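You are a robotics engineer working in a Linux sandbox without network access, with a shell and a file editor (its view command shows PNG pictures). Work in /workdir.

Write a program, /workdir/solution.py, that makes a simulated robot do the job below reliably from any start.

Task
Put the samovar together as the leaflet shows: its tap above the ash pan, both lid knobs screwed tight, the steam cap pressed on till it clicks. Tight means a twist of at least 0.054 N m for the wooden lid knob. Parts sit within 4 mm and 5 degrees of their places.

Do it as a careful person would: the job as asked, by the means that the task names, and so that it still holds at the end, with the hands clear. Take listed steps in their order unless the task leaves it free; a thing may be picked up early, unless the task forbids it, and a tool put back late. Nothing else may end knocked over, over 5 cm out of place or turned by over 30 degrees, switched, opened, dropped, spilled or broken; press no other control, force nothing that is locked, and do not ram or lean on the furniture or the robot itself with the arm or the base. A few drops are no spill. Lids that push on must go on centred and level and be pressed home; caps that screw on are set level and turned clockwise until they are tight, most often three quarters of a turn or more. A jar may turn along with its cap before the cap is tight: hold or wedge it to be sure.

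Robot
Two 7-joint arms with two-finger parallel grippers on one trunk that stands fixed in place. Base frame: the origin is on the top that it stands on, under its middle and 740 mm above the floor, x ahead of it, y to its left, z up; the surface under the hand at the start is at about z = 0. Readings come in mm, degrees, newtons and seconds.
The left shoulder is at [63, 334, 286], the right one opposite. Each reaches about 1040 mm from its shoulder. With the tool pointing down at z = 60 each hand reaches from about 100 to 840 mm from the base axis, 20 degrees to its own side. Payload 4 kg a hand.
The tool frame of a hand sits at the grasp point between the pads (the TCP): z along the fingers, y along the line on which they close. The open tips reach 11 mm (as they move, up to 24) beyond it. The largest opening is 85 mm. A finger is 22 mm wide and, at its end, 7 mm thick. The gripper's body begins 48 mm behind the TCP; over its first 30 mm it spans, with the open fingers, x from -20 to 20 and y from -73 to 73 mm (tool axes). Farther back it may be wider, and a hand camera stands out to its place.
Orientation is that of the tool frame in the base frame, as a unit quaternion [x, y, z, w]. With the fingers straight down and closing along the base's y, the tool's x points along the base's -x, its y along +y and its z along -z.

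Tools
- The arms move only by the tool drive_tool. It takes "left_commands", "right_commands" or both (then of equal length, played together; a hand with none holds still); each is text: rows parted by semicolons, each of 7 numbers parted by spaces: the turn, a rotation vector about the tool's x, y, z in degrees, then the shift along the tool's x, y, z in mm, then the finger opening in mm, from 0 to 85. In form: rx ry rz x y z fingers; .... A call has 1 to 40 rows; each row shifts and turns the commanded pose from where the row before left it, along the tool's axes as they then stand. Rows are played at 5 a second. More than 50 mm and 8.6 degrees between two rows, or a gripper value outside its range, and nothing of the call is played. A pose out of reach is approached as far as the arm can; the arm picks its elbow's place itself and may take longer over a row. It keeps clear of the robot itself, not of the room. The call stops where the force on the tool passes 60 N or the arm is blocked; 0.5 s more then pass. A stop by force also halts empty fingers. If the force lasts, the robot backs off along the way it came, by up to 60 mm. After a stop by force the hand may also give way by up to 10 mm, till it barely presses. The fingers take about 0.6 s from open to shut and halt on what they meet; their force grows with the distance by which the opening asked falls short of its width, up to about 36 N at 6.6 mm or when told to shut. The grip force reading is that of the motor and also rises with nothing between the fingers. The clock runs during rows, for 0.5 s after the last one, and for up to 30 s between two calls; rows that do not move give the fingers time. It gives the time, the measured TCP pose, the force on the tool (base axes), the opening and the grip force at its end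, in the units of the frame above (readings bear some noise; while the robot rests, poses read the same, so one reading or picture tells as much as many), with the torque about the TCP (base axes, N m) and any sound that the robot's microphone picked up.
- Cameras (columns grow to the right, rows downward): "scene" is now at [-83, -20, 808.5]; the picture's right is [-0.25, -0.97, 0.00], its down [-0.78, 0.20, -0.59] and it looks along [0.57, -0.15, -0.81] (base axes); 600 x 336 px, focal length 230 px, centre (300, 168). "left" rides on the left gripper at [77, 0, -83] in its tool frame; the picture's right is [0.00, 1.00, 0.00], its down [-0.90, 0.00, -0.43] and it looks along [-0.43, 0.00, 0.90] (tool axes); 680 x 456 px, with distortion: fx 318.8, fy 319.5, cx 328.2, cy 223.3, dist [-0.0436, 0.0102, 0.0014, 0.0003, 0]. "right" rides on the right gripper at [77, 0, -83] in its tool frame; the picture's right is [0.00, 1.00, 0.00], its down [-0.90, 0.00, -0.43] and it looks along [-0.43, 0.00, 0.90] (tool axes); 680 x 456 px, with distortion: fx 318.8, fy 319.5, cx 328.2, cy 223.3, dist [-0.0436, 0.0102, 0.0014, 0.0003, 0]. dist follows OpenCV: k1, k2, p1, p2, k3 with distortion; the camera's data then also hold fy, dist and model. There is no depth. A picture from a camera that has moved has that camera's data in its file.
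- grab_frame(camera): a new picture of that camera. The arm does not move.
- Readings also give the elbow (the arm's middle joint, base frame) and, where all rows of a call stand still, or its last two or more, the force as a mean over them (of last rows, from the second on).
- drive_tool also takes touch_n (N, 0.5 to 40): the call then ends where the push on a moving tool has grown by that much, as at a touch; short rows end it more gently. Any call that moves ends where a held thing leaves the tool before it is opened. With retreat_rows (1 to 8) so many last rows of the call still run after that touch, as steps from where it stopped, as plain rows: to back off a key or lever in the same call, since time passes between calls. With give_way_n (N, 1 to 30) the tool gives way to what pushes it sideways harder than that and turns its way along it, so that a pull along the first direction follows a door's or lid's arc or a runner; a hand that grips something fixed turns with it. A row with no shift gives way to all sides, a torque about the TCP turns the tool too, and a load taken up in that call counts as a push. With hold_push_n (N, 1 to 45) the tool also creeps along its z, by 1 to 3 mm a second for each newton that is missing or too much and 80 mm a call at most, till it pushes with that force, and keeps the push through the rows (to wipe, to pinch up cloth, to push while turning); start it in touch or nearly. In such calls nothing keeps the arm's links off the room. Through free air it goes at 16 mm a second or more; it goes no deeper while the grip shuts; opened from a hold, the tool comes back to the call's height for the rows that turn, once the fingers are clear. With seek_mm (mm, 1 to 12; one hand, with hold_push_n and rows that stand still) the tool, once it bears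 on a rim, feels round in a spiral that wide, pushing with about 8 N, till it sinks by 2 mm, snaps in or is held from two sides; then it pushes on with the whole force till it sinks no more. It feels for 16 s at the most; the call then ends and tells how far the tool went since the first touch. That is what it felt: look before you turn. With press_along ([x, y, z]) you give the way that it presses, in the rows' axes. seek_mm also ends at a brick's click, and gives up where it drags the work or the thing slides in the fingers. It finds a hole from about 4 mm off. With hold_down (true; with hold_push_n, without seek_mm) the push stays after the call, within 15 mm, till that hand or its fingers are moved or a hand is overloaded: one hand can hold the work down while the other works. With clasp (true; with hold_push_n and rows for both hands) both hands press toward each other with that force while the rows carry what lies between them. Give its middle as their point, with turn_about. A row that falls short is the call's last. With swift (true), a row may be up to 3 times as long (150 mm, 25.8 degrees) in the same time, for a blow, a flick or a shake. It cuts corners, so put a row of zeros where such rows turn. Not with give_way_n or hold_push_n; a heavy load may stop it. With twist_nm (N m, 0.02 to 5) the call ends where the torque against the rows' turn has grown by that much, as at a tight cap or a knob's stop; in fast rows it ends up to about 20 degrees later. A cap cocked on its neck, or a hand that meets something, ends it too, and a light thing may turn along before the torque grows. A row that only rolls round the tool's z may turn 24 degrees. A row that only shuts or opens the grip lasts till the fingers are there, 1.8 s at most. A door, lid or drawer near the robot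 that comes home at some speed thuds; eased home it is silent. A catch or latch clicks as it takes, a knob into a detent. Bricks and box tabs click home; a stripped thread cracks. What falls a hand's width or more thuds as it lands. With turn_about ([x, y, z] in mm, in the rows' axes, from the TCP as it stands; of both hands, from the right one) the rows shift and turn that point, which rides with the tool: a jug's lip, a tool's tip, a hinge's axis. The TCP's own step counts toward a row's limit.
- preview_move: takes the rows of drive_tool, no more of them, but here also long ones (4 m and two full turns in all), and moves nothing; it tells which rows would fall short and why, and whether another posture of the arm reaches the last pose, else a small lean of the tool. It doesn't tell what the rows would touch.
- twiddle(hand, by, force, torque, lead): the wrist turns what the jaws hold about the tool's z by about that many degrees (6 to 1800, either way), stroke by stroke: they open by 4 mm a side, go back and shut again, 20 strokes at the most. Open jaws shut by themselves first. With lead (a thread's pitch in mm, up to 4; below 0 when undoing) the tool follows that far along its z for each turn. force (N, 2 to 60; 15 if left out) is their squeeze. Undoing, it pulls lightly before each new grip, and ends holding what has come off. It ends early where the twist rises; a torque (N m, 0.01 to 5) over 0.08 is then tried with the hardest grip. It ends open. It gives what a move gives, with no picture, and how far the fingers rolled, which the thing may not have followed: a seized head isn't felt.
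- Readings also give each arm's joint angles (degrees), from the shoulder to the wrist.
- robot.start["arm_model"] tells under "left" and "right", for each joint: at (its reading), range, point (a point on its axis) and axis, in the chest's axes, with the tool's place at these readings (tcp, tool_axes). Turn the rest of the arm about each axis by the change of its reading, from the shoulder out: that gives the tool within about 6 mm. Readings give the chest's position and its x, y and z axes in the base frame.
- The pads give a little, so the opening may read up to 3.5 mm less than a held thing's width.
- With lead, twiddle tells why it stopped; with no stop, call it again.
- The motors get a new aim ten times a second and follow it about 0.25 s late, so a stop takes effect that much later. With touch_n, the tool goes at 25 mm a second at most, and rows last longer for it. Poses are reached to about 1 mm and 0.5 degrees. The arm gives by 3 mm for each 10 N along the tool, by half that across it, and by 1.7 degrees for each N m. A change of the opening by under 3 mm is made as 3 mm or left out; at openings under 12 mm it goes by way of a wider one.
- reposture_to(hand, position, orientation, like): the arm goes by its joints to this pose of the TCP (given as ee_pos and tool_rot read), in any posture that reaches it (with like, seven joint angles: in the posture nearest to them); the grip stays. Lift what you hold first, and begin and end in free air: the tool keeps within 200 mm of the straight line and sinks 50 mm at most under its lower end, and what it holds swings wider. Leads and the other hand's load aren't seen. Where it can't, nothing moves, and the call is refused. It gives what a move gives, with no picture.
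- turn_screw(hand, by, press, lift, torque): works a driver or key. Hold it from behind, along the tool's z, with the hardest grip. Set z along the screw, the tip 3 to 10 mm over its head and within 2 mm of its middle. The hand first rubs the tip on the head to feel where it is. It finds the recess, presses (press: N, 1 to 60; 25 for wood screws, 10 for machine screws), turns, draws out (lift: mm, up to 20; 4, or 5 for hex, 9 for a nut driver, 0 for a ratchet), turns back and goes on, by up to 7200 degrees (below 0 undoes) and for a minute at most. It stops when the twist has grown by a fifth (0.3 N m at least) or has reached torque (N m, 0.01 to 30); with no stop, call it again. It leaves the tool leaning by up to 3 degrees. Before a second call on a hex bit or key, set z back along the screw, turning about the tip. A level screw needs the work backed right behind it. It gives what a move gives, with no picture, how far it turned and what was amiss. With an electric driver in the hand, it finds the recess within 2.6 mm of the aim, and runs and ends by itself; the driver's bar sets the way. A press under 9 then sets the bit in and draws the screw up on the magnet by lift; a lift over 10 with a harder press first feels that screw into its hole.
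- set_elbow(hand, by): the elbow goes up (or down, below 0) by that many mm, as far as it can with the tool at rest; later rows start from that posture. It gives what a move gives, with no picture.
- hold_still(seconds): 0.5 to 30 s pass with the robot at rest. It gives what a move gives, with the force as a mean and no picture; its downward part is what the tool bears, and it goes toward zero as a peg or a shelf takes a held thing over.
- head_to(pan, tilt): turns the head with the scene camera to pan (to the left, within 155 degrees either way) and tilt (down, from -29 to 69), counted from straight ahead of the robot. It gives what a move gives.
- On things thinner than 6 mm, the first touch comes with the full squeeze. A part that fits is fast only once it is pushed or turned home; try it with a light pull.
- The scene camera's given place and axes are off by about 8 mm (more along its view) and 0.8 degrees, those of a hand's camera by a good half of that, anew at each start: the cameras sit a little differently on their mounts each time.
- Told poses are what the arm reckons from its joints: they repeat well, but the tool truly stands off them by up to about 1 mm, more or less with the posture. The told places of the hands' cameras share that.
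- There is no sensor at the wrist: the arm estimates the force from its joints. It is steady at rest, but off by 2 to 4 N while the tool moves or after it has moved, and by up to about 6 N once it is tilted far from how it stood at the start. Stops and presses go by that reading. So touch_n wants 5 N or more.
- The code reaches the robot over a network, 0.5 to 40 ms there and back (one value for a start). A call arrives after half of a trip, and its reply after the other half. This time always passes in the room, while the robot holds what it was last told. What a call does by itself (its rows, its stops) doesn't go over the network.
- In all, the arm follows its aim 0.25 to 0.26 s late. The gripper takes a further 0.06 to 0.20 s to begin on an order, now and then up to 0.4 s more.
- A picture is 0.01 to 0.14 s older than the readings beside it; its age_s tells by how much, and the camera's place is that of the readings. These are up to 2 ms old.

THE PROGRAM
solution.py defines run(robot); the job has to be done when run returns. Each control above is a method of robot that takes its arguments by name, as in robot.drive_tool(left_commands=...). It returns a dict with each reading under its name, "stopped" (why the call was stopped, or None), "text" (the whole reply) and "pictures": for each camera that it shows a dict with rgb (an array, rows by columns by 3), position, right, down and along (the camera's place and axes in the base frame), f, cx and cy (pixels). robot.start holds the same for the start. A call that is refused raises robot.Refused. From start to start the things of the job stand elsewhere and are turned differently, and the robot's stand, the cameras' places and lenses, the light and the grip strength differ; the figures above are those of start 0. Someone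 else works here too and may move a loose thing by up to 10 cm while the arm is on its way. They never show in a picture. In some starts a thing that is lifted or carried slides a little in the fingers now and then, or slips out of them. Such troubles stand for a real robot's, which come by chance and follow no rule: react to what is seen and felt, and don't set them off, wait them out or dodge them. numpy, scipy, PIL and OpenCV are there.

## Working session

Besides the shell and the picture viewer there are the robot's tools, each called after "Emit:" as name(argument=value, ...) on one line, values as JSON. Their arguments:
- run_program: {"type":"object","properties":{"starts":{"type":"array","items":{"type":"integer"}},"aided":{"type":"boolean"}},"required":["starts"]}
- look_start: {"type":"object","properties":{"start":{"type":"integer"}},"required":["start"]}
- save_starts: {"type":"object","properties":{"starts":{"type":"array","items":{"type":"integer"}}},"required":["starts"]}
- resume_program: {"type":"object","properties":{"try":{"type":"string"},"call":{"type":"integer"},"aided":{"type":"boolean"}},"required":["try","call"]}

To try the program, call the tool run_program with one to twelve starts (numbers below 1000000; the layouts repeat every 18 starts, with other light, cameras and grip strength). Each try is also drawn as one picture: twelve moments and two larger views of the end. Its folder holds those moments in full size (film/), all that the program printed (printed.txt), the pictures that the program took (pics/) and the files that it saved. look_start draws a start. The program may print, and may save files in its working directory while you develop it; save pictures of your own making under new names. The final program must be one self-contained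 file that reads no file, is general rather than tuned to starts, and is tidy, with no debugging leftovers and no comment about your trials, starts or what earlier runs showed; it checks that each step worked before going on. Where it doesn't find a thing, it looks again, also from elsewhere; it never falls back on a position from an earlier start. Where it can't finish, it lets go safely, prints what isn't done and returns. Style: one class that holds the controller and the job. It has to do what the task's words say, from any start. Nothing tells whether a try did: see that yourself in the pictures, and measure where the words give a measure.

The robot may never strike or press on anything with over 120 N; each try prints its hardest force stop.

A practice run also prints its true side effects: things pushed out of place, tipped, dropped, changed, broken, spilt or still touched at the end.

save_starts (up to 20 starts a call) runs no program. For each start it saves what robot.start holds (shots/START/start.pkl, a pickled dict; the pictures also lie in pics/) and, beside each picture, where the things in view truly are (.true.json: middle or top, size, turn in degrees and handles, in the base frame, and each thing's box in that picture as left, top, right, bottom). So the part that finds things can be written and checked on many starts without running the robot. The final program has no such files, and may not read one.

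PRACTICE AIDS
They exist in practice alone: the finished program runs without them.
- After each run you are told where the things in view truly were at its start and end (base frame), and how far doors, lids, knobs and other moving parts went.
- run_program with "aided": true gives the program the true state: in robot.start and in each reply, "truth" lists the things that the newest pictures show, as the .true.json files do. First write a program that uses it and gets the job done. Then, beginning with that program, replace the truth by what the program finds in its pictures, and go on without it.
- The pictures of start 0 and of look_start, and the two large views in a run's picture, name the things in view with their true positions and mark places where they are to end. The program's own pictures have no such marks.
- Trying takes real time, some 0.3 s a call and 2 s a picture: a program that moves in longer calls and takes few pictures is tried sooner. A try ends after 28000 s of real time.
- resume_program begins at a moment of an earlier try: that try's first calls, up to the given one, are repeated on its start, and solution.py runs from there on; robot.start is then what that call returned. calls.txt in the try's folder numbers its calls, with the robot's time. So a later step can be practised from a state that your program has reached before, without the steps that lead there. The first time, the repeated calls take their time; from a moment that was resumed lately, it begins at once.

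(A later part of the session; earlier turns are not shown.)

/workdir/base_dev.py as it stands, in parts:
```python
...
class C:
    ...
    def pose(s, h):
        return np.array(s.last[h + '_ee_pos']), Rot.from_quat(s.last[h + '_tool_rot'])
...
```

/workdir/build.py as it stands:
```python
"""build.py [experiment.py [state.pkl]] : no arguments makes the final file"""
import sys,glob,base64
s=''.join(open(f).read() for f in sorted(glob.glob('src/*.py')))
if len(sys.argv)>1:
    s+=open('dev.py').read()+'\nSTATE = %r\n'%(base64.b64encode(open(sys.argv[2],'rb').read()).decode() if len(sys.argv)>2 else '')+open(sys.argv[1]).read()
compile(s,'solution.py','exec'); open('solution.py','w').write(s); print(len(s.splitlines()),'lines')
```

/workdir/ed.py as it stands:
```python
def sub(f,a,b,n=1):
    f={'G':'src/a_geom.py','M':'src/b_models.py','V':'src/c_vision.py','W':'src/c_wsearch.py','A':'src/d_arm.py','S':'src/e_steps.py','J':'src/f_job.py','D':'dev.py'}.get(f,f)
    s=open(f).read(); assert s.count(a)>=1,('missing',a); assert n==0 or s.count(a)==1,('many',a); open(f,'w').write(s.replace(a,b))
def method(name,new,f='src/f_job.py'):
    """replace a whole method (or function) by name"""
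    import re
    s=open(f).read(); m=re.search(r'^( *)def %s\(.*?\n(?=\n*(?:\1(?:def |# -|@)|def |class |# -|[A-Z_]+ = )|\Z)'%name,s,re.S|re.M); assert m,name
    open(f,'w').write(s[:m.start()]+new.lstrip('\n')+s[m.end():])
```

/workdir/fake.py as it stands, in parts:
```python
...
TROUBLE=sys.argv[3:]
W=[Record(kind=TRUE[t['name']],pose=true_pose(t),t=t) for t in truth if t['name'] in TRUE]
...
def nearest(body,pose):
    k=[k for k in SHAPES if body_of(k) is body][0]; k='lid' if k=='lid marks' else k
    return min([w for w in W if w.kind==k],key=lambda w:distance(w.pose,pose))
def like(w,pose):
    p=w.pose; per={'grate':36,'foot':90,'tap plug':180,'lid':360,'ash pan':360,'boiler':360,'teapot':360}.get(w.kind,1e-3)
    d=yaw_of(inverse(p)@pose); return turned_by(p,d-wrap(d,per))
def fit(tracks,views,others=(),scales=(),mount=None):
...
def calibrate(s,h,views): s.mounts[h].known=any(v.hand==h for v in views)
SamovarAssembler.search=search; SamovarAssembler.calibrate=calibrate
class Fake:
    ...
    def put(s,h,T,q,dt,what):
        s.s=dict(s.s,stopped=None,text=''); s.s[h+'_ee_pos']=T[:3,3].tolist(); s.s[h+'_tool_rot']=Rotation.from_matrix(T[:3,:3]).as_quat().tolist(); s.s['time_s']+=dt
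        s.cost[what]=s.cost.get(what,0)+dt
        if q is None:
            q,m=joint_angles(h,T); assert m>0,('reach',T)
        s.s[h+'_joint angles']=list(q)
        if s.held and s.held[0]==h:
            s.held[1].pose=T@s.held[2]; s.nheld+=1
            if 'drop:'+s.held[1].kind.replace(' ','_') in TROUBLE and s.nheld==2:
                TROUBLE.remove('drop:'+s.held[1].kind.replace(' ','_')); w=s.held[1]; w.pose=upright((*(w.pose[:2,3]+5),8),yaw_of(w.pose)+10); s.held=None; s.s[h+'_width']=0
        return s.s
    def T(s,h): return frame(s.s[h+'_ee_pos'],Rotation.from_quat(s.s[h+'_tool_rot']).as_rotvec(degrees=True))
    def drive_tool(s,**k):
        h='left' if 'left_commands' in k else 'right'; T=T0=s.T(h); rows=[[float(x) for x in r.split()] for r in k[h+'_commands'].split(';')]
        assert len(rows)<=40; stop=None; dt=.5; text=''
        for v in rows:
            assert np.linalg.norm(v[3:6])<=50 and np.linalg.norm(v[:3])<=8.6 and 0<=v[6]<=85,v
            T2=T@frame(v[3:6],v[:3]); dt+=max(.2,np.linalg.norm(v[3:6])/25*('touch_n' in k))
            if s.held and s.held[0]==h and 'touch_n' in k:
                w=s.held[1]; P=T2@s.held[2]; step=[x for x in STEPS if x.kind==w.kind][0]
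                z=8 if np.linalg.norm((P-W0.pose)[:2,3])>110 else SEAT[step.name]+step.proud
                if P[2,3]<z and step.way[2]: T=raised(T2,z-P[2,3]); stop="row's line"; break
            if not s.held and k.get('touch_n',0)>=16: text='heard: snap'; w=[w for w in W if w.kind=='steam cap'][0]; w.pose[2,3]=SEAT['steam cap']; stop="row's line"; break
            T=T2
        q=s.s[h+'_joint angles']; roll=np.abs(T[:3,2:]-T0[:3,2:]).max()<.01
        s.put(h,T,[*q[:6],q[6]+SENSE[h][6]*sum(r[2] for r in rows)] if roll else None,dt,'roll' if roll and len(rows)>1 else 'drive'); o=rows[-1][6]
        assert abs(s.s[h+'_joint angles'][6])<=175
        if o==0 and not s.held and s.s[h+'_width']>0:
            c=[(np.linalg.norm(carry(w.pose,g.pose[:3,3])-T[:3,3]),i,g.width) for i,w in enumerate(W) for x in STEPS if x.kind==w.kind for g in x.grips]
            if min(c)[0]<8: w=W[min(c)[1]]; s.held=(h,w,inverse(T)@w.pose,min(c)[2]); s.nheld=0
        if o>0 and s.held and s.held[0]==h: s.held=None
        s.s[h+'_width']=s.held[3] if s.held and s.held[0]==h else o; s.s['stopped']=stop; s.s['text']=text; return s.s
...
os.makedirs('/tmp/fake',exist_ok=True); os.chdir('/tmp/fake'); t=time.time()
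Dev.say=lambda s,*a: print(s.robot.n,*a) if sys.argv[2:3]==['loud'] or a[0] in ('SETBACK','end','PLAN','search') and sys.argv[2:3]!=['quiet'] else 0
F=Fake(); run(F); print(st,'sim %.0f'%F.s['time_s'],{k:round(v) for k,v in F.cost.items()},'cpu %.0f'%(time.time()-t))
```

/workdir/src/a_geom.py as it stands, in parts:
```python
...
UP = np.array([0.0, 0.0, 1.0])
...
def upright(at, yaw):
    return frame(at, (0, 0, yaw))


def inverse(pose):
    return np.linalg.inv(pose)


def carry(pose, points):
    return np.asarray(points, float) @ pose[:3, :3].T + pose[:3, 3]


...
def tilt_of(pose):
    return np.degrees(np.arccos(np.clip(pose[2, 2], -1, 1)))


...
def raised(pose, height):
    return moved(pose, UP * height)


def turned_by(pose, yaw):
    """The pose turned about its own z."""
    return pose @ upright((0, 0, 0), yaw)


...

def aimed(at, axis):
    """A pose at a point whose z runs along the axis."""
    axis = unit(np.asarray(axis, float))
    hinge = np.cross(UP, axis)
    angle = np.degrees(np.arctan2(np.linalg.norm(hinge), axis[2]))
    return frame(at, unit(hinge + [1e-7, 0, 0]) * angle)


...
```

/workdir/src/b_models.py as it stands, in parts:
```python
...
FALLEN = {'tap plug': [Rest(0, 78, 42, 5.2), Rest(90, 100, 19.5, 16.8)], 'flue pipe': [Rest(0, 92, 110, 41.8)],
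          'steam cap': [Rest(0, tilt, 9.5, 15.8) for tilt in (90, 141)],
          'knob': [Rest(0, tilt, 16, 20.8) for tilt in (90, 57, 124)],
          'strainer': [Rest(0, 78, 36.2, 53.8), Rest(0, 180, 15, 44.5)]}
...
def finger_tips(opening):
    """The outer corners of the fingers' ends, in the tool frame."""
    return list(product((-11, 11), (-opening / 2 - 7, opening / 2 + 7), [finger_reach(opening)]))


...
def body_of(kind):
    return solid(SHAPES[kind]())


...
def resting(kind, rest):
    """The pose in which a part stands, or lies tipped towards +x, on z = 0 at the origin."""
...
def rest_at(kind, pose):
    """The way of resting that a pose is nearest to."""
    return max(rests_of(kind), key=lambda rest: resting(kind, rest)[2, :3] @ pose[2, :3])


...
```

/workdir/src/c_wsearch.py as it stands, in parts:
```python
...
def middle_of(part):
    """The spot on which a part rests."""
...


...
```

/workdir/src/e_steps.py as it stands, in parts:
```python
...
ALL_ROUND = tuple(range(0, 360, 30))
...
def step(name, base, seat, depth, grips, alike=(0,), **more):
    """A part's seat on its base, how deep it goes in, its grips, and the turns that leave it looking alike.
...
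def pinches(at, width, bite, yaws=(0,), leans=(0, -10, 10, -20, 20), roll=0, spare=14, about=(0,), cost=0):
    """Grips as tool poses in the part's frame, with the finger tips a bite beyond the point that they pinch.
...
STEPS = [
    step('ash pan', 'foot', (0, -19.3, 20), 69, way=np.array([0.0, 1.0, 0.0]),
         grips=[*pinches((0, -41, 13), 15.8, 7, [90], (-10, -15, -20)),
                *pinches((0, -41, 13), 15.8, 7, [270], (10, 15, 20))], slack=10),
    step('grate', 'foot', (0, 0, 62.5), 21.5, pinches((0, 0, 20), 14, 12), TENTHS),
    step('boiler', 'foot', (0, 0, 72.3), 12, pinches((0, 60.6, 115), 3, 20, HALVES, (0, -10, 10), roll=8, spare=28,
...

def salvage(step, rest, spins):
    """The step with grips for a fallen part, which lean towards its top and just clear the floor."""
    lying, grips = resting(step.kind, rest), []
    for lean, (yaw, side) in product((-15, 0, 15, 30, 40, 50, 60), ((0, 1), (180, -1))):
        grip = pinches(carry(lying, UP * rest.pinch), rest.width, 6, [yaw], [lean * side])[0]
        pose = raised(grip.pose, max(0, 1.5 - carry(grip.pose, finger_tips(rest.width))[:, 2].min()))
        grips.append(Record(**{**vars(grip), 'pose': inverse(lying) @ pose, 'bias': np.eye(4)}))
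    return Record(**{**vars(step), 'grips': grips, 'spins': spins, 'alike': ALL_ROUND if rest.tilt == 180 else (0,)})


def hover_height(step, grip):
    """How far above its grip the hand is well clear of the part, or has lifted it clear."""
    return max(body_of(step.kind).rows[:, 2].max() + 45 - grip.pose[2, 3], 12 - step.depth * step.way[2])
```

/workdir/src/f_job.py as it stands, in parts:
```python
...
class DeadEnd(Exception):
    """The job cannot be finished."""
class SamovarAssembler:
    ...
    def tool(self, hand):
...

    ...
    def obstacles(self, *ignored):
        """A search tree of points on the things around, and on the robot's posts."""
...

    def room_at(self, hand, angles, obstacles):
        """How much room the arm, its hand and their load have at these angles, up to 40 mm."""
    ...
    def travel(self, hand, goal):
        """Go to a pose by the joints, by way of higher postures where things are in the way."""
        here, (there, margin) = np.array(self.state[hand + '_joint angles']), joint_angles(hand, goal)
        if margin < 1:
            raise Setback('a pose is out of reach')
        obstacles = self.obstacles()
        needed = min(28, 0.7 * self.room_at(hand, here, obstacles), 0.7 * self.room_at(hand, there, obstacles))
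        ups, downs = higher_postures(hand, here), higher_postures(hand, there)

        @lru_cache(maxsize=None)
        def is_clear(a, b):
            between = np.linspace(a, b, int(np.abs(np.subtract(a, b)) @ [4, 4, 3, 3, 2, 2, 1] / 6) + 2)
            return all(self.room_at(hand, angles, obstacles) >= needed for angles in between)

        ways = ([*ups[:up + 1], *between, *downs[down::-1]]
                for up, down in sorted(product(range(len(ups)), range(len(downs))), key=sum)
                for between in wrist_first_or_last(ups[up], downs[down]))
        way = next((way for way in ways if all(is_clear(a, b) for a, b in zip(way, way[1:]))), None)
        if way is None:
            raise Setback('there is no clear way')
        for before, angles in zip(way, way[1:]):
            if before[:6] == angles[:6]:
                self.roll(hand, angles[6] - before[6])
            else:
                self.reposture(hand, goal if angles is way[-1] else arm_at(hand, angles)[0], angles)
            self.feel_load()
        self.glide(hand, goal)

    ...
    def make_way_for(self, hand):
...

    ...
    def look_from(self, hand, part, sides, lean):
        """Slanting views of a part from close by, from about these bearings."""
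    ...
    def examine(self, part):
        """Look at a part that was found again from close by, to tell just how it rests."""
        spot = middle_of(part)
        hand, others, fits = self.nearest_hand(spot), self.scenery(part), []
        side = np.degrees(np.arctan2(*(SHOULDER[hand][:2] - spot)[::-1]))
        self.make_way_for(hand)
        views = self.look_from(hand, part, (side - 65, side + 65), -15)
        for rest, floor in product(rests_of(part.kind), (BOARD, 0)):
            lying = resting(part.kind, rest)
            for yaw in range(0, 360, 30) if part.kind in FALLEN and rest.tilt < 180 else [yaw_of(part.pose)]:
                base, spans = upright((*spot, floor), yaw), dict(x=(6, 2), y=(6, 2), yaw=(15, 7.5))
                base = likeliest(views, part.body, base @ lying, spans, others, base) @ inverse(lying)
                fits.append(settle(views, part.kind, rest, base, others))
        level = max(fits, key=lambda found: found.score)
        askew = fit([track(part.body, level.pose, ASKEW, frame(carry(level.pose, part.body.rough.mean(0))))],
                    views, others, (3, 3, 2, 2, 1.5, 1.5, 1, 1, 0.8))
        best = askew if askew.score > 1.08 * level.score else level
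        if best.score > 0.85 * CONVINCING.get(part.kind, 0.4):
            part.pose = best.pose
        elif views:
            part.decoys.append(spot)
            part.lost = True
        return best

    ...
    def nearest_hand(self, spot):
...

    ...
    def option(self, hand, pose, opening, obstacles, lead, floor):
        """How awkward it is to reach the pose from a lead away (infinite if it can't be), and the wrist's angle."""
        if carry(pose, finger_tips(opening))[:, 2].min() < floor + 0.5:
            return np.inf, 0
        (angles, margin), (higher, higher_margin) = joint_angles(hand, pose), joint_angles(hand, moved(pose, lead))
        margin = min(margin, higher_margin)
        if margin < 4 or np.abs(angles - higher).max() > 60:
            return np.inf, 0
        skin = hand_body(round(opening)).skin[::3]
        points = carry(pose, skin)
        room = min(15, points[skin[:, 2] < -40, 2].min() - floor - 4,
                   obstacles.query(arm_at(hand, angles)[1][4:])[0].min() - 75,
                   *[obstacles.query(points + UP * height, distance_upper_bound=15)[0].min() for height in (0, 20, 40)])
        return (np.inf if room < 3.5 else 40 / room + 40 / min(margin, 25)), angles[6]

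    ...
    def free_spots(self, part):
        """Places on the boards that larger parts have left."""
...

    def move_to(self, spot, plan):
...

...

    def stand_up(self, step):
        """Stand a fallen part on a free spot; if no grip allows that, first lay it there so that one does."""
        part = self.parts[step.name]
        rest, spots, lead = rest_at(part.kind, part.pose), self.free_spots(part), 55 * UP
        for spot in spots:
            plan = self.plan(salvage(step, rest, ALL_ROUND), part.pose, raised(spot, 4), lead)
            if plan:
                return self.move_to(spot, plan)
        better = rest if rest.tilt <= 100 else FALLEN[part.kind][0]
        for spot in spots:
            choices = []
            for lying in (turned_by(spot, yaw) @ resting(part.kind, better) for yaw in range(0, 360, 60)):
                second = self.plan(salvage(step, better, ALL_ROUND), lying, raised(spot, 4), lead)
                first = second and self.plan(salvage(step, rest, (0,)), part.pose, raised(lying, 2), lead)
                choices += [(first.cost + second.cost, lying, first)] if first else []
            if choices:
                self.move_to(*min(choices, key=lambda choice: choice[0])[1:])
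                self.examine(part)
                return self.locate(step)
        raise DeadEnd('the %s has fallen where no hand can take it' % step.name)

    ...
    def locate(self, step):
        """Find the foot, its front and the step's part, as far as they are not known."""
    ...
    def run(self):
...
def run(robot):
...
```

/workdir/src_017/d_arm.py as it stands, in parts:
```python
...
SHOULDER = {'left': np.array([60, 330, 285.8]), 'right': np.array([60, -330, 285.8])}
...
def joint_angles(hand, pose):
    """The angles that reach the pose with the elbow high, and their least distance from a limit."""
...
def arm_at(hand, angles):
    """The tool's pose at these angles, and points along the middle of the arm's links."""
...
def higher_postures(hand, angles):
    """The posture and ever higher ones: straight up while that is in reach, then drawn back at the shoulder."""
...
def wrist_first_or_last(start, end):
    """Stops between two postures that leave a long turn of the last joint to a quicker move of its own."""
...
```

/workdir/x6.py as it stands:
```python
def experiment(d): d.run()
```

```bash
cd /workdir && python - <<'E'
from ed import *
sub('fake.py',"SamovarAssembler.search=search;","""def examine(s,part):
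    hand=s.nearest_hand(middle_of(part)); spot=middle_of(part); side=np.degrees(np.arctan2(*(SHOULDER[hand][:2]-spot)[::-1])); s.make_way_for(hand); v=s.look_from(hand,part,(side-65,side+65),-15)
    if len(v)<2: print('   examine views',len(v),spot)
    part.pose=nearest(part.body,part.pose).pose; return Record(pose=part.pose,score=.7,seen=100)
SamovarAssembler.examine=examine
RNG=np.random.default_rng(int(os.environ.get('SEED',0)))
SamovarAssembler.search=search;""")
sub('fake.py',"""    def T(s,h):""","""    def fall(s,h):
        w=s.held[1]; key='fall:'+w.kind.replace(' ','_')
        if key in TROUBLE and s.nheld==2:
            TROUBLE.remove(key); r=FALLEN[w.kind][RNG.integers(len(FALLEN[w.kind]))]; tree=cKDTree(np.vstack([carry(o.pose,body_of(o.kind).skin)[:,:2] for o in W if o is not w]))
            while True:
                xy=w.pose[:2,3]+RNG.uniform(-70,70,2); P=upright((*xy,8*RNG.integers(2)),RNG.uniform(0,360))@resting(w.kind,r)
                if tree.query(carry(P,body_of(w.kind).skin)[:,:2])[0].min()>2 and xy[0]<715: break
            w.pose=P; s.held=None; s.s[h+'_width']=0; print('FELL',w.kind,r.tilt,xy.round(),'top to %.0f'%np.degrees(np.arctan2(P[1,2],P[0,2])),'gap %.0f'%tree.query(carry(P,body_of(w.kind).skin)[:,:2])[0].min(),'t%.0f'%s.s['time_s'])
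    def T(s,h):""")
sub('fake.py',"""s.held=None; s.s[h+'_width']=0
        return s.s""","""s.held=None; s.s[h+'_width']=0
            if s.held: s.fall(h)
        return s.s""")
sub('fake.py',"""                if P[2,3]<z and step.way[2]: T=raised(T2,z-P[2,3]); stop="row's line"; break""","""                low=carry(P,body_of(w.kind).rows[:,:3])[:,2].min() if z==8 else P[2,3]
                if low<z and step.way[2]: T=raised(T2,z-low); stop="row's line"; break""")
sub('fake.py',"for x in STEPS if x.kind==w.kind for g in x.grips]","for x in STEPS if x.kind==w.kind for g in (x.grips if tilt_of(w.pose)<30 else salvage(x,rest_at(w.kind,w.pose),0).grips)]")
sub('fake.py',"if min(c)[0]<8:","if min(c)[0]<(8 if tilt_of(W[min(c)[1]].pose)<170 else 25):")
sub('fake.py',"def like(w,pose):\n","def like(w,pose):\n    if 30<tilt_of(w.pose)<170: return w.pose\n")
sub('fake.py',"'SETBACK','end','PLAN','search')","'SETBACK','end')")
E
(for s in 0 1 2; do SEED=$s python fake.py 0 x fall:knob fall:knob fall:steam_cap fall:tap_plug fall:strainer fall:flue_pipe 2>&1 | grep -v 'slipped out' | tail -22; done) > /tmp/f1.txt &
(for s in 3 4 5; do SEED=$s python fake.py 5 x fall:knob fall:knob fall:steam_cap fall:tap_plug fall:strainer fall:flue_pipe 2>&1 | grep -v 'slipped out' | tail -22; done) > /tmp/f2.txt; wait; cat /tmp/f1.txt /tmp/f2.txt | cut -c1-200
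```

```text
FELL tap plug 100 [ 520. -337.] top to 6 gap 75 t171
FELL flue pipe 92 [ 441. -270.] top to 162 gap 5 t272
FELL steam cap 90 [470. -70.] top to -21 gap 12 t424
   examine views 1 [470.4 -69.5]
Stopped: the steam cap has fallen where no hand can take it.
Not put on: steam cap, left knob, right knob, crown, teapot, strainer, teapot lid.
0 sim 467 {'drive': 198, 'roll': 108, 'reposture': 161} cpu 38
FELL tap plug 78 [ 615. -322.] top to -18 gap 83 t171
FELL flue pipe 92 [ 515. -314.] top to -29 gap 10 t269
FELL steam cap 141 [544. -40.] top to 88 gap 13 t421
   examine views 1 [544.3 -39.6]
Stopped: the steam cap has fallen where no hand can take it.
Not put on: steam cap, left knob, right knob, crown, teapot, strainer, teapot lid.
0 sim 463 {'drive': 196, 'roll': 107, 'reposture': 160} cpu 40
FELL tap plug 100 [ 566. -241.] top to 20 gap 3 t171
   examine views 1 [ 566.1 -240.6]
Stopped: the tap plug has fallen where no hand can take it.
Not put on: tap plug, flue pipe, lid, steam cap, left knob, right knob, crown, teapot, strainer, teapot lid.
0 sim 200 {'drive': 76, 'roll': 68, 'reposture': 56} cpu 15
FELL tap plug 100 [363. -34.] top to 58 gap 19 t201
Setback with the tap plug: there is no clear way.
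Setback with the tap plug: there is no clear way.
Setback with the tap plug: there is no clear way.
Stopped: the tap plug would not go on.
Not put on: tap plug, flue pipe, lid, steam cap, left knob, right knob, crown, teapot, strainer, teapot lid.
5 sim 342 {'drive': 154, 'roll': 88, 'reposture': 100} cpu 43
FELL tap plug 100 [435. -42.] top to 63 gap 43 t201
FELL flue pipe 92 [264.  75.] top to 69 gap 10 t379
Stopped: the flue pipe has fallen where no hand can take it.
Not put on: flue pipe, lid, steam cap, left knob, right knob, crown, teapot, strainer, teapot lid.
5 sim 416 {'drive': 150, 'roll': 119, 'reposture': 148} cpu 32
FELL tap plug 100 [463. -23.] top to 103 gap 20 t201
FELL flue pipe 92 [261.   5.] top to -23 gap 5 t373
FELL steam cap 141 [314. 207.] top to 50 gap 54 t585
FELL knob 124 [409. -24.] top to -161 gap 17 t774
Stopped: the left knob has fallen where no hand can take it.
Not put on: left knob, right knob, crown, teapot, strainer, teapot lid.
5 sim 819 {'drive': 311, 'roll': 180, 'reposture': 328} cpu 63
```

```bash
cd /workdir && cat > /tmp/dbg.py <<'E'
import re
s=open('/workdir/fake.py').read()
s=s.replace("F=Fake(); run(F)","""
_t=SamovarAssembler.travel
def travel(s,hand,goal):
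    try: _t(s,hand,goal)
    except Setback as e:
        import sys
        here=np.array(s.state[hand+'_joint angles']); there=joint_angles(hand,goal)[0]; ob=s.obstacles()
        print('FAIL from',sys._getframe(1).f_code.co_name,hand,here.round(),there.round(),'room',s.room_at(hand,here,ob),s.room_at(hand,there,ob),s.tool(hand)[:3,3],goal[:3,3],'tilt',tilt_of(goal))
        for p in higher_postures(hand,there): print('  ',np.round(p),arm_at(hand,p)[0][:3,3],round(s.room_at(hand,p,ob)))
        raise SystemExit
SamovarAssembler.travel=travel
F=Fake(); run(F)""")
exec(s)
E
SEED=3 python /tmp/dbg.py 5 x fall:knob fall:knob fall:steam_cap fall:tap_plug fall:strainer fall:flue_pipe 2>&1 | tail -14
```

```text
FELL tap plug 100 [363. -34.] top to 58 gap 19 t201
FAIL from bring left [ 45.  28.   0.  75.  -0.  77. -12.] [ 45.  28.   0.  75.  -0.  77. -12.] room 40 40 [420.3 -25.1 273.2] [420.3 -25.1 273.2] tilt 180.0
   [ 45.  28.   0.  75.  -0.  77. -12.] [420.3 -25.1 273.3] 40
   [ 45.  27.   0.  66.  -0.  87. -12.] [420.3 -25.1 333.2] 40
   [ 45.  28.   0.  54.  -0.  98. -12.] [420.3 -25.1 393.2] 40
   [ 45.  30.   0.  38.  -0. 111. -12.] [420.3 -25.1 453.2] 40
   [ 45.  23.   0.  38.  -0. 115. -12.] [388.7   6.  511.8] 40
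   [ 45.  16.   0.  38.  -0. 115. -12.] [366.7  27.8 566.4] 40
   [ 45.   9.   0.  38.  -0. 115. -12.] [340.   54.  616.8] 40
```

```bash
cd /workdir && sed -i 's/^        import sys$/        import sys\n        if "clear" not in str(e): raise/' /tmp/dbg.py && SEED=3 python /tmp/dbg.py 5 x fall:knob fall:knob fall:steam_cap fall:tap_plug fall:strainer fall:flue_pipe 2>&1 | tail -14
```

```text
FELL tap plug 100 [363. -34.] top to 58 gap 19 t201
147 SETBACK tap plug it slipped out of the fingers
Setback with the tap plug: it slipped out of the fingers.
FAIL from set_down right [  41.   21.    0.  123.  -12.   21. -153.] [ 83.  24.   0. 118.  12.  51.  29.] room 24.440329314891155 40 [357.2 -44.3 122.8] [145.2 -36.7 122.8] tilt 164.99999999999994
   [ 83.  24.   0. 118.  12.  51.  29.] [145.2 -36.7 122.8] 40
   [ 83.  18.   0. 113.  10.  62.  31.] [145.2 -36.7 182.8] 40
   [ 83.  13.   0. 107.   9.  73.  33.] [145.2 -36.7 242.8] 40
   [83.  9.  0. 99.  9. 84. 35.] [145.2 -36.7 302.8] 40
   [83.  7.  0. 90.  9. 94. 37.] [145.2 -36.7 362.8] 40
   [104.   8.  25.  80.   7. 105.  42.] [145.2 -36.7 422.8] 40
   [104.   1.  25.  80.   7. 112.  42.] [141.1 -91.2 459.4] 40
```

```bash
cd /workdir && python - <<'E'
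from ed import *
sub('J','''        needed = min(28, 0.7 * self.room_at(hand, here, obstacles), 0.7 * self.room_at(hand, there, obstacles))
''','''        ample = min(28, 0.7 * self.room_at(hand, here, obstacles), 0.7 * self.room_at(hand, there, obstacles))
''')
sub('J','def is_clear(a, b):','def is_clear(a, b, needed):')
sub('J','''        ways = ([*ups[:up + 1], *between, *downs[down::-1]]
                for up, down in sorted(product(range(len(ups)), range(len(downs))), key=sum)
                for between in wrist_first_or_last(ups[up], downs[down]))
        way = next((way for way in ways if all(is_clear(a, b) for a, b in zip(way, way[1:]))), None)
''','''        ways = [[*ups[:up + 1], *between, *downs[down::-1]]
                for up, down in sorted(product(range(len(ups)), range(len(downs))), key=sum)
                for between in wrist_first_or_last(ups[up], downs[down])]
        way = next((way for needed in (ample, min(ample, 8)) for way in ways
                    if all(is_clear(a, b, needed) for a, b in zip(way, way[1:]))), None)
''')
sub('fake.py',"if key in TROUBLE and s.nheld==2:","if key in TROUBLE and s.nheld==int(os.environ.get('NH',1)):")
sub('fake.py',"w=s.held[1]; key=","w=s.held[1]; key=")
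E
python build.py x6.py
(for s in 0 1 2 6; do SEED=$s python fake.py 0 quiet fall:knob fall:knob fall:steam_cap fall:tap_plug fall:strainer fall:flue_pipe 2>&1 | grep -v 'slipped out' | tail -22; done) > /tmp/f1.txt &
(for s in 3 4 5 7; do SEED=$s python fake.py 5 quiet fall:knob fall:knob fall:steam_cap fall:tap_plug fall:strainer fall:flue_pipe 2>&1 | grep -v 'slipped out' | tail -22; done) > /tmp/f2.txt; wait; cat /tmp/f1.txt /tmp/f2.txt | cut -c1-200
```

```text
1807 lines
FELL tap plug 100 [ 453. -633.] top to 6 gap 52 t167
FELL flue pipe 92 [ 432. -506.] top to -97 gap 181 t275
FELL steam cap 141 [701.  32.] top to -97 gap 34 t416
FELL knob 124 [701.  -7.] top to 108 gap 46 t566
FELL knob 57 [638. -70.] top to -119 gap 55 t606
FELL strainer 180 [662. 156.] top to -1 gap 212 t1161
Setback with the strainer: it stands a little differently than was thought.
Setback with the strainer: it stands a little differently than was thought.
Setback with the strainer: it stands a little differently than was thought.
Stopped: the strainer would not go on.
Not put on: strainer, teapot lid.
0 sim 1309 {'drive': 515, 'roll': 213, 'reposture': 343, 'twiddle': 238} cpu 76
FELL tap plug 78 [ 548. -619.] top to -18 gap 117 t167
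FELL flue pipe 92 [ 362. -575.] top to 147 gap 309 t268
FELL steam cap 141 [627. 137.] top to 109 gap 3 t410
Stopped: the steam cap has fallen where no hand can take it.
Not put on: steam cap, left knob, right knob, crown, teapot, strainer, teapot lid.
0 sim 445 {'drive': 198, 'roll': 114, 'reposture': 133} cpu 36
FELL tap plug 100 [ 457. -525.] top to 33 gap 27 t167
FELL flue pipe 92 [ 402. -532.] top to 20 gap 236 t276
FELL steam cap 90 [619. 119.] top to 54 gap 24 t416
FELL knob 57 [641.  11.] top to -132 gap 9 t562
Stopped: the left knob has fallen where no hand can take it.
Not put on: left knob, right knob, crown, teapot, strainer, teapot lid.
0 sim 604 {'drive': 264, 'roll': 146, 'reposture': 194} cpu 45
FELL tap plug 78 [ 463. -587.] top to 135 gap 31 t167
FELL flue pipe 92 [ 456. -545.] top to 119 gap 221 t308
FELL steam cap 141 [676.  44.] top to -54 gap 7 t453
Stopped: the steam cap has fallen where no hand can take it.
Not put on: steam cap, left knob, right knob, crown, teapot, strainer, teapot lid.
0 sim 487 {'drive': 217, 'roll': 120, 'reposture': 150} cpu 37
FELL tap plug 100 [  43. -201.] top to 58 gap 32 t198
Stopped: the tap plug has fallen where no hand can take it.
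Not put on: tap plug, flue pipe, lid, steam cap, left knob, right knob, crown, teapot, strainer, teapot lid.
5 sim 248 {'drive': 82, 'roll': 78, 'reposture': 89} cpu 18
FELL tap plug 100 [ 102. -125.] top to 29 gap 20 t198
FELL flue pipe 92 [  48. -139.] top to 63 gap 238 t328
FELL steam cap 141 [658. 217.] top to -6 gap 20 t556
Stopped: the steam cap has fallen where no hand can take it.
Not put on: steam cap, left knob, right knob, crown, teapot, strainer, teapot lid.
5 sim 593 {'drive': 229, 'roll': 128, 'reposture': 237} cpu 43
FELL tap plug 100 [ 143. -190.] top to 103 gap 83 t198
FELL flue pipe 92 [ -29. -138.] top to 16 gap 301 t331
FELL steam cap 90 [605. 247.] top to 84 gap 36 t502
FELL knob 57 [584.  90.] top to -116 gap 22 t676
FELL knob 57 [596.  68.] top to -43 gap 46 t714
FELL strainer 78 [640. 239.] top to 157 gap 145 t1223
The samovar is assembled.
5 sim 1353 {'drive': 522, 'roll': 182, 'reposture': 411, 'twiddle': 238} cpu 63
FELL tap plug 100 [ 156. -153.] top to 81 gap 88 t198
FELL flue pipe 92 [  5. -70.] top to -64 gap 297 t329
   examine views 1 [  5.  -69.7]
FELL steam cap 90 [710. 173.] top to 100 gap 31 t549
FELL knob 90 [565.  83.] top to -161 gap 25 t726
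Stopped: the left knob has fallen where no hand can take it.
Not put on: left knob, right knob, crown, teapot, strainer, teapot lid.
5 sim 761 {'drive': 293, 'roll': 156, 'reposture': 312} cpu 67
```

```bash
cd /workdir && python - <<'E'
from ed import *
method('salvage','''
def salvage(step, rest, spins):
    """The step with grips for a fallen part: across its axis, leaning towards its top, or, if it is squat, anyhow."""
    lying, grips = resting(step.kind, rest), []
    points = carry(lying, body_of(step.kind).rows[:, :3])
    ways = [(carry(lying, UP * rest.pinch), rest.width, yaw, lean * side, 0)
            for lean in (-15, 0, 15, 30, 40, 50, 60) for yaw, side in ((0, 1), (180, -1))]
    if np.ptp(points[:, 0]) < 35:
        for yaw, lean, aside in product(range(0, 360, 30), (0, -25, 25), (0, -6, 6)):
            axes = upright((0, 0, 0), yaw)[:3, :3].T
            ways.append((UP * points[:, 2].max() / 2 + axes[0] * aside, np.ptp(points @ axes[1]), yaw, lean,
                         2 + abs(aside) / 2 + 8 * (yaw % 90 > 0)))
    for at, width, yaw, lean, cost in ways:
        grip = pinches(at, width, 6, [yaw], [lean], spare=12, cost=cost)[0]
        pose = raised(grip.pose, max(0, 1.5 - carry(grip.pose, finger_tips(width))[:, 2].min()))
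        grips.append(Record(**{**vars(grip), 'pose': inverse(lying) @ pose, 'bias': np.eye(4)}))
    return Record(**{**vars(step), 'grips': grips, 'spins': spins, 'alike': ALL_ROUND if rest.tilt == 180 else (0,)})
''','src/e_steps.py')
method('stand_up','''
    def stand_up(self, step):
        """Stand a fallen part on a free spot; if no grip allows that, first lay it there so that one does."""
        part = self.parts[step.name]
        rest, spots, lead = rest_at(part.kind, part.pose), self.free_spots(part), 55 * UP
        for spot in spots:
            plan = self.plan(salvage(step, rest, ALL_ROUND), part.pose, raised(spot, 4), lead)
            if plan:
                return self.move_to(spot, plan)
        for then, spot in product([rest] if rest.tilt <= 100 else [FALLEN[part.kind][0], rest], spots):
            inward = bearing(spot[:2, 3], SHOULDER[self.nearest_hand(spot[:2, 3])])
            for turn in (0, 60, -60, 120, -120):
                lying = upright(spot[:3, 3], inward + turn) @ resting(part.kind, then)
                plan = self.plan(salvage(step, rest, (0,)), part.pose, raised(lying, 2), lead)
                if plan and (then.tilt > 100 or self.plan(salvage(step, then, ALL_ROUND), lying, raised(spot, 4), lead)):
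                    self.move_to(lying, plan)
                    self.examine(part)
                    return self.locate(step)
        raise DeadEnd('the %s has fallen where no hand can take it' % step.name)
''')
sub('J',"        side = np.degrees(np.arctan2(*(SHOULDER[hand][:2] - spot)[::-1]))\n","        side = bearing(spot, SHOULDER[hand])\n")
sub('G','''def aimed(at, axis):''','''def bearing(start, end):
    return np.degrees(np.arctan2(end[1] - start[1], end[0] - start[0]))


def aimed(at, axis):''')
sub('J','(np.inf if room < 3.5 else','(np.inf if room < 2.5 else')
sub('fake.py',"    if 30<tilt_of(w.pose)<170: return w.pose\n","")
sub('fake.py',"part.pose=nearest(part.body,part.pose).pose; return","""part.pose=nearest(part.body,part.pose).pose
    if 30<tilt_of(part.pose)<170 and part.kind!='tap plug': part.pose=min((turned_by(part.pose,a) for a in range(360)),key=lambda P:P[2,0])
    return""")
sub('fake.py',"if min(c)[0]<(8 if tilt_of(W[min(c)[1]].pose)<170 else 25): w=W[min(c)[1]]; s.held=(h,w,inverse(T)@w.pose,min(c)[2])","if min(c)[0]<(8 if tilt_of(W[min(c)[1]].pose)<30 else 35): w=W[min(c)[1]]; s.held=(h,w,inverse(T)@w.pose,min(c)[2] if tilt_of(w.pose)<30 else LAST[0].width)")
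sub('fake.py',"SamovarAssembler.examine=examine\n","""SamovarAssembler.examine=examine
LAST=[0]; _take=SamovarAssembler.take
def take(s,plan):
    LAST[0]=plan.grip
    if tilt_of(s.parts[plan.step.name].pose)>30: print('    salvage',plan.hand,'cost %.0f gc %.0f'%(plan.cost,plan.grip.cost))
    _take(s,plan)
SamovarAssembler.take=take
""")
E
python build.py x6.py
(for s in 0 1 2 6; do SEED=$s python fake.py 0 quiet fall:knob fall:knob fall:steam_cap fall:tap_plug fall:strainer fall:flue_pipe 2>&1 | grep -v 'slipped out' | tail -32; done) > /tmp/f1.txt &
(for s in 3 4 5 7; do SEED=$s python fake.py 5 quiet fall:knob fall:knob fall:steam_cap fall:tap_plug fall:strainer fall:flue_pipe 2>&1 | grep -v 'slipped out' | tail -32; done) > /tmp/f2.txt; wait; cat /tmp/f1.txt /tmp/f2.txt | cut -c1-200 | tr '\n' '~' | sed 's/~    salvage/ |/g' | tr '~' '\n'
```

```text
1817 lines
FELL tap plug 100 [ 453. -633.] top to 6 gap 52 t167 | right cost 27 gc 10
FELL flue pipe 92 [ 432. -506.] top to -97 gap 181 t275 | right cost 12 gc 0
FELL steam cap 141 [701.  32.] top to -97 gap 34 t416 | right cost 21 gc 8 | right cost 21 gc 8
FELL knob 124 [701.  -7.] top to 108 gap 46 t564 | right cost 11 gc 0
FELL knob 57 [638. -70.] top to -119 gap 55 t603 | right cost 23 gc 13
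Setback with the left knob: there is no clear way.
Setback with the left knob: there is no clear way.
Stopped: the left knob would not go on.
Not put on: left knob, right knob, crown, teapot, strainer, teapot lid.
0 sim 673 {'drive': 298, 'roll': 147, 'reposture': 228} cpu 56
FELL tap plug 78 [ 548. -619.] top to -18 gap 117 t167 | right cost 20 gc 4
FELL flue pipe 92 [ 362. -575.] top to 147 gap 309 t268 | right cost 17 gc 0
FELL steam cap 141 [627. 137.] top to 109 gap 3 t410 | right cost 35 gc 19 | right cost 19 gc 5 | right cost 21 gc 8
FELL knob 90 [656. -44.] top to -11 gap 47 t612 | right cost 10 gc 0
FELL knob 90 [645. -96.] top to -80 gap 62 t653 | right cost 20 gc 8
FELL strainer 180 [662. 230.] top to -170 gap 212 t1170 | right cost 30 gc 15 | left cost 24 gc 10
The samovar is assembled.
0 sim 1370 {'drive': 557, 'roll': 210, 'reposture': 364, 'twiddle': 238} cpu 96
FELL tap plug 100 [ 457. -525.] top to 33 gap 27 t167 | right cost 26 gc 10
FELL flue pipe 92 [ 402. -532.] top to 20 gap 236 t276 | right cost 15 gc 0
FELL steam cap 90 [619. 119.] top to 54 gap 24 t416 | right cost 15 gc 0 | right cost 21 gc 8
FELL knob 57 [641.  11.] top to -132 gap 9 t566 | left cost 26 gc 2
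FELL knob 57 [713.  44.] top to 67 gap 42 t613 | left cost 13 gc 4
FELL strainer 78 [624. 174.] top to -81 gap 176 t1134 | left cost 18 gc 8
The samovar is assembled.
0 sim 1274 {'drive': 521, 'roll': 186, 'reposture': 329, 'twiddle': 238} cpu 65
FELL tap plug 78 [ 463. -587.] top to 135 gap 31 t167 | right cost 18 gc 4 | right cost 15 gc 0
FELL flue pipe 92 [ 456. -545.] top to 119 gap 221 t310 | right cost 16 gc 0
FELL steam cap 141 [676.  44.] top to -54 gap 7 t455 | right cost 30 gc 13 | right cost 19 gc 5 | right cost 21 gc 8
FELL knob 90 [587. -54.] top to -54 gap 16 t652 | right cost 30 gc 15
Setback with the left knob: there is no clear way. | right cost 30 gc 15
FELL knob 124 [597. -96.] top to 67 gap 18 t712
   examine views 1 [597.1 -96.5] | right cost 20 gc 8 | right cost 20 gc 8
FELL strainer 180 [682. 178.] top to 38 gap 230 t1270 | right cost 30 gc 15 | left cost 24 gc 10
The samovar is assembled.
0 sim 1473 {'drive': 597, 'roll': 230, 'reposture': 408, 'twiddle': 238} cpu 117
FELL tap plug 100 [  43. -201.] top to 58 gap 32 t198
Stopped: the tap plug has fallen where no hand can take it.
Not put on: tap plug, flue pipe, lid, steam cap, left knob, right knob, crown, teapot, strainer, teapot lid.
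5 sim 248 {'drive': 82, 'roll': 78, 'reposture': 89} cpu 13
FELL tap plug 100 [ 102. -125.] top to 29 gap 20 t198 | right cost 22 gc 10
FELL flue pipe 92 [  48. -139.] top to 63 gap 238 t328 | left cost 14 gc 0 | right cost 15 gc 4
FELL steam cap 141 [658. 217.] top to -6 gap 20 t569 | left cost 14 gc 2 | right cost 18 gc 5 | left cost 24 gc 8
FELL knob 124 [665. 151.] top to 64 gap 11 t789 | left cost 16 gc 4
FELL knob 57 [609. 141.] top to -180 gap 2 t829 | left cost 26 gc 5 | right cost 14 gc 0
FELL strainer 78 [677. 299.] top to -117 gap 134 t1398 | left cost 18 gc 8
The samovar is assembled.
5 sim 1522 {'drive': 586, 'roll': 219, 'reposture': 480, 'twiddle': 238} cpu 114
FELL tap plug 100 [ 143. -190.] top to 103 gap 83 t198 | right cost 24 gc 10
FELL flue pipe 92 [ -29. -138.] top to 16 gap 301 t331 | right cost 24 gc 10
FELL steam cap 90 [605. 247.] top to 84 gap 36 t502 | left cost 11 gc 0 | left cost 24 gc 8
FELL knob 57 [584.  90.] top to -116 gap 22 t683 | left cost 12 gc 0
FELL knob 57 [596.  68.] top to -43 gap 46 t721 | left cost 12 gc 0
FELL strainer 78 [640. 239.] top to 157 gap 145 t1230 | left cost 17 gc 8
The samovar is assembled.
5 sim 1361 {'drive': 522, 'roll': 189, 'reposture': 412, 'twiddle': 238} cpu 73
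FELL tap plug 100 [ 156. -153.] top to 81 gap 88 t198 | right cost 22 gc 10
FELL flue pipe 92 [  5. -70.] top to -64 gap 297 t329
   examine views 1 [  5.  -69.7] | left cost 17 gc 4 | right cost 15 gc 4
FELL steam cap 90 [710. 173.] top to 100 gap 31 t555 | left cost 11 gc 0 | left cost 24 gc 8
FELL knob 90 [565.  83.] top to -161 gap 25 t731 | left cost 12 gc 2
FELL knob 57 [537.  40.] top to -139 gap 46 t771 | left cost 18 gc 4
FELL strainer 78 [645. 241.] top to 168 gap 145 t1273 | left cost 21 gc 10
The samovar is assembled.
5 sim 1397 {'drive': 544, 'roll': 192, 'reposture': 423, 'twiddle': 238} cpu 76
```

```bash
cd /workdir; ls; wc -l src/*.py dev.py fake.py
```

```text
ba.py
base_dev.py
build.py
dat.py
dev.py
ed.py
el.py
fake.py
kin0.py
l2.sh
leaf.py
lg.py
ln.sh
models_dev.py
models_init.py
mont.py
mounts.pkl
off.py
ov.py
pics
pos.pkl
refine.py
runs
shots
solution.py
src
src_016
src_017
start0
t1.py
t10.py
t11.py
t12.py
t13.py
t14.py
t15.py
t16.py
t17.py
t18.py
t19.py
t2.py
t20.py
t3.py
t4.py
t5.py
t6.py
t7.py
t8.py
t9.py
tmp1.py
v1.py
v2.py
x1.py
x2.py
x3.py
x4.py
x5.py
x6.py
x7.py
xa.py
   226 src/a_geom.py
   174 src/b_models.py
   202 src/c_vision.py
   155 src/c_wsearch.py
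    85 src/d_arm.py
    77 src/e_steps.py
   785 src/f_job.py
   110 dev.py
   115 fake.py
  1929 total
```

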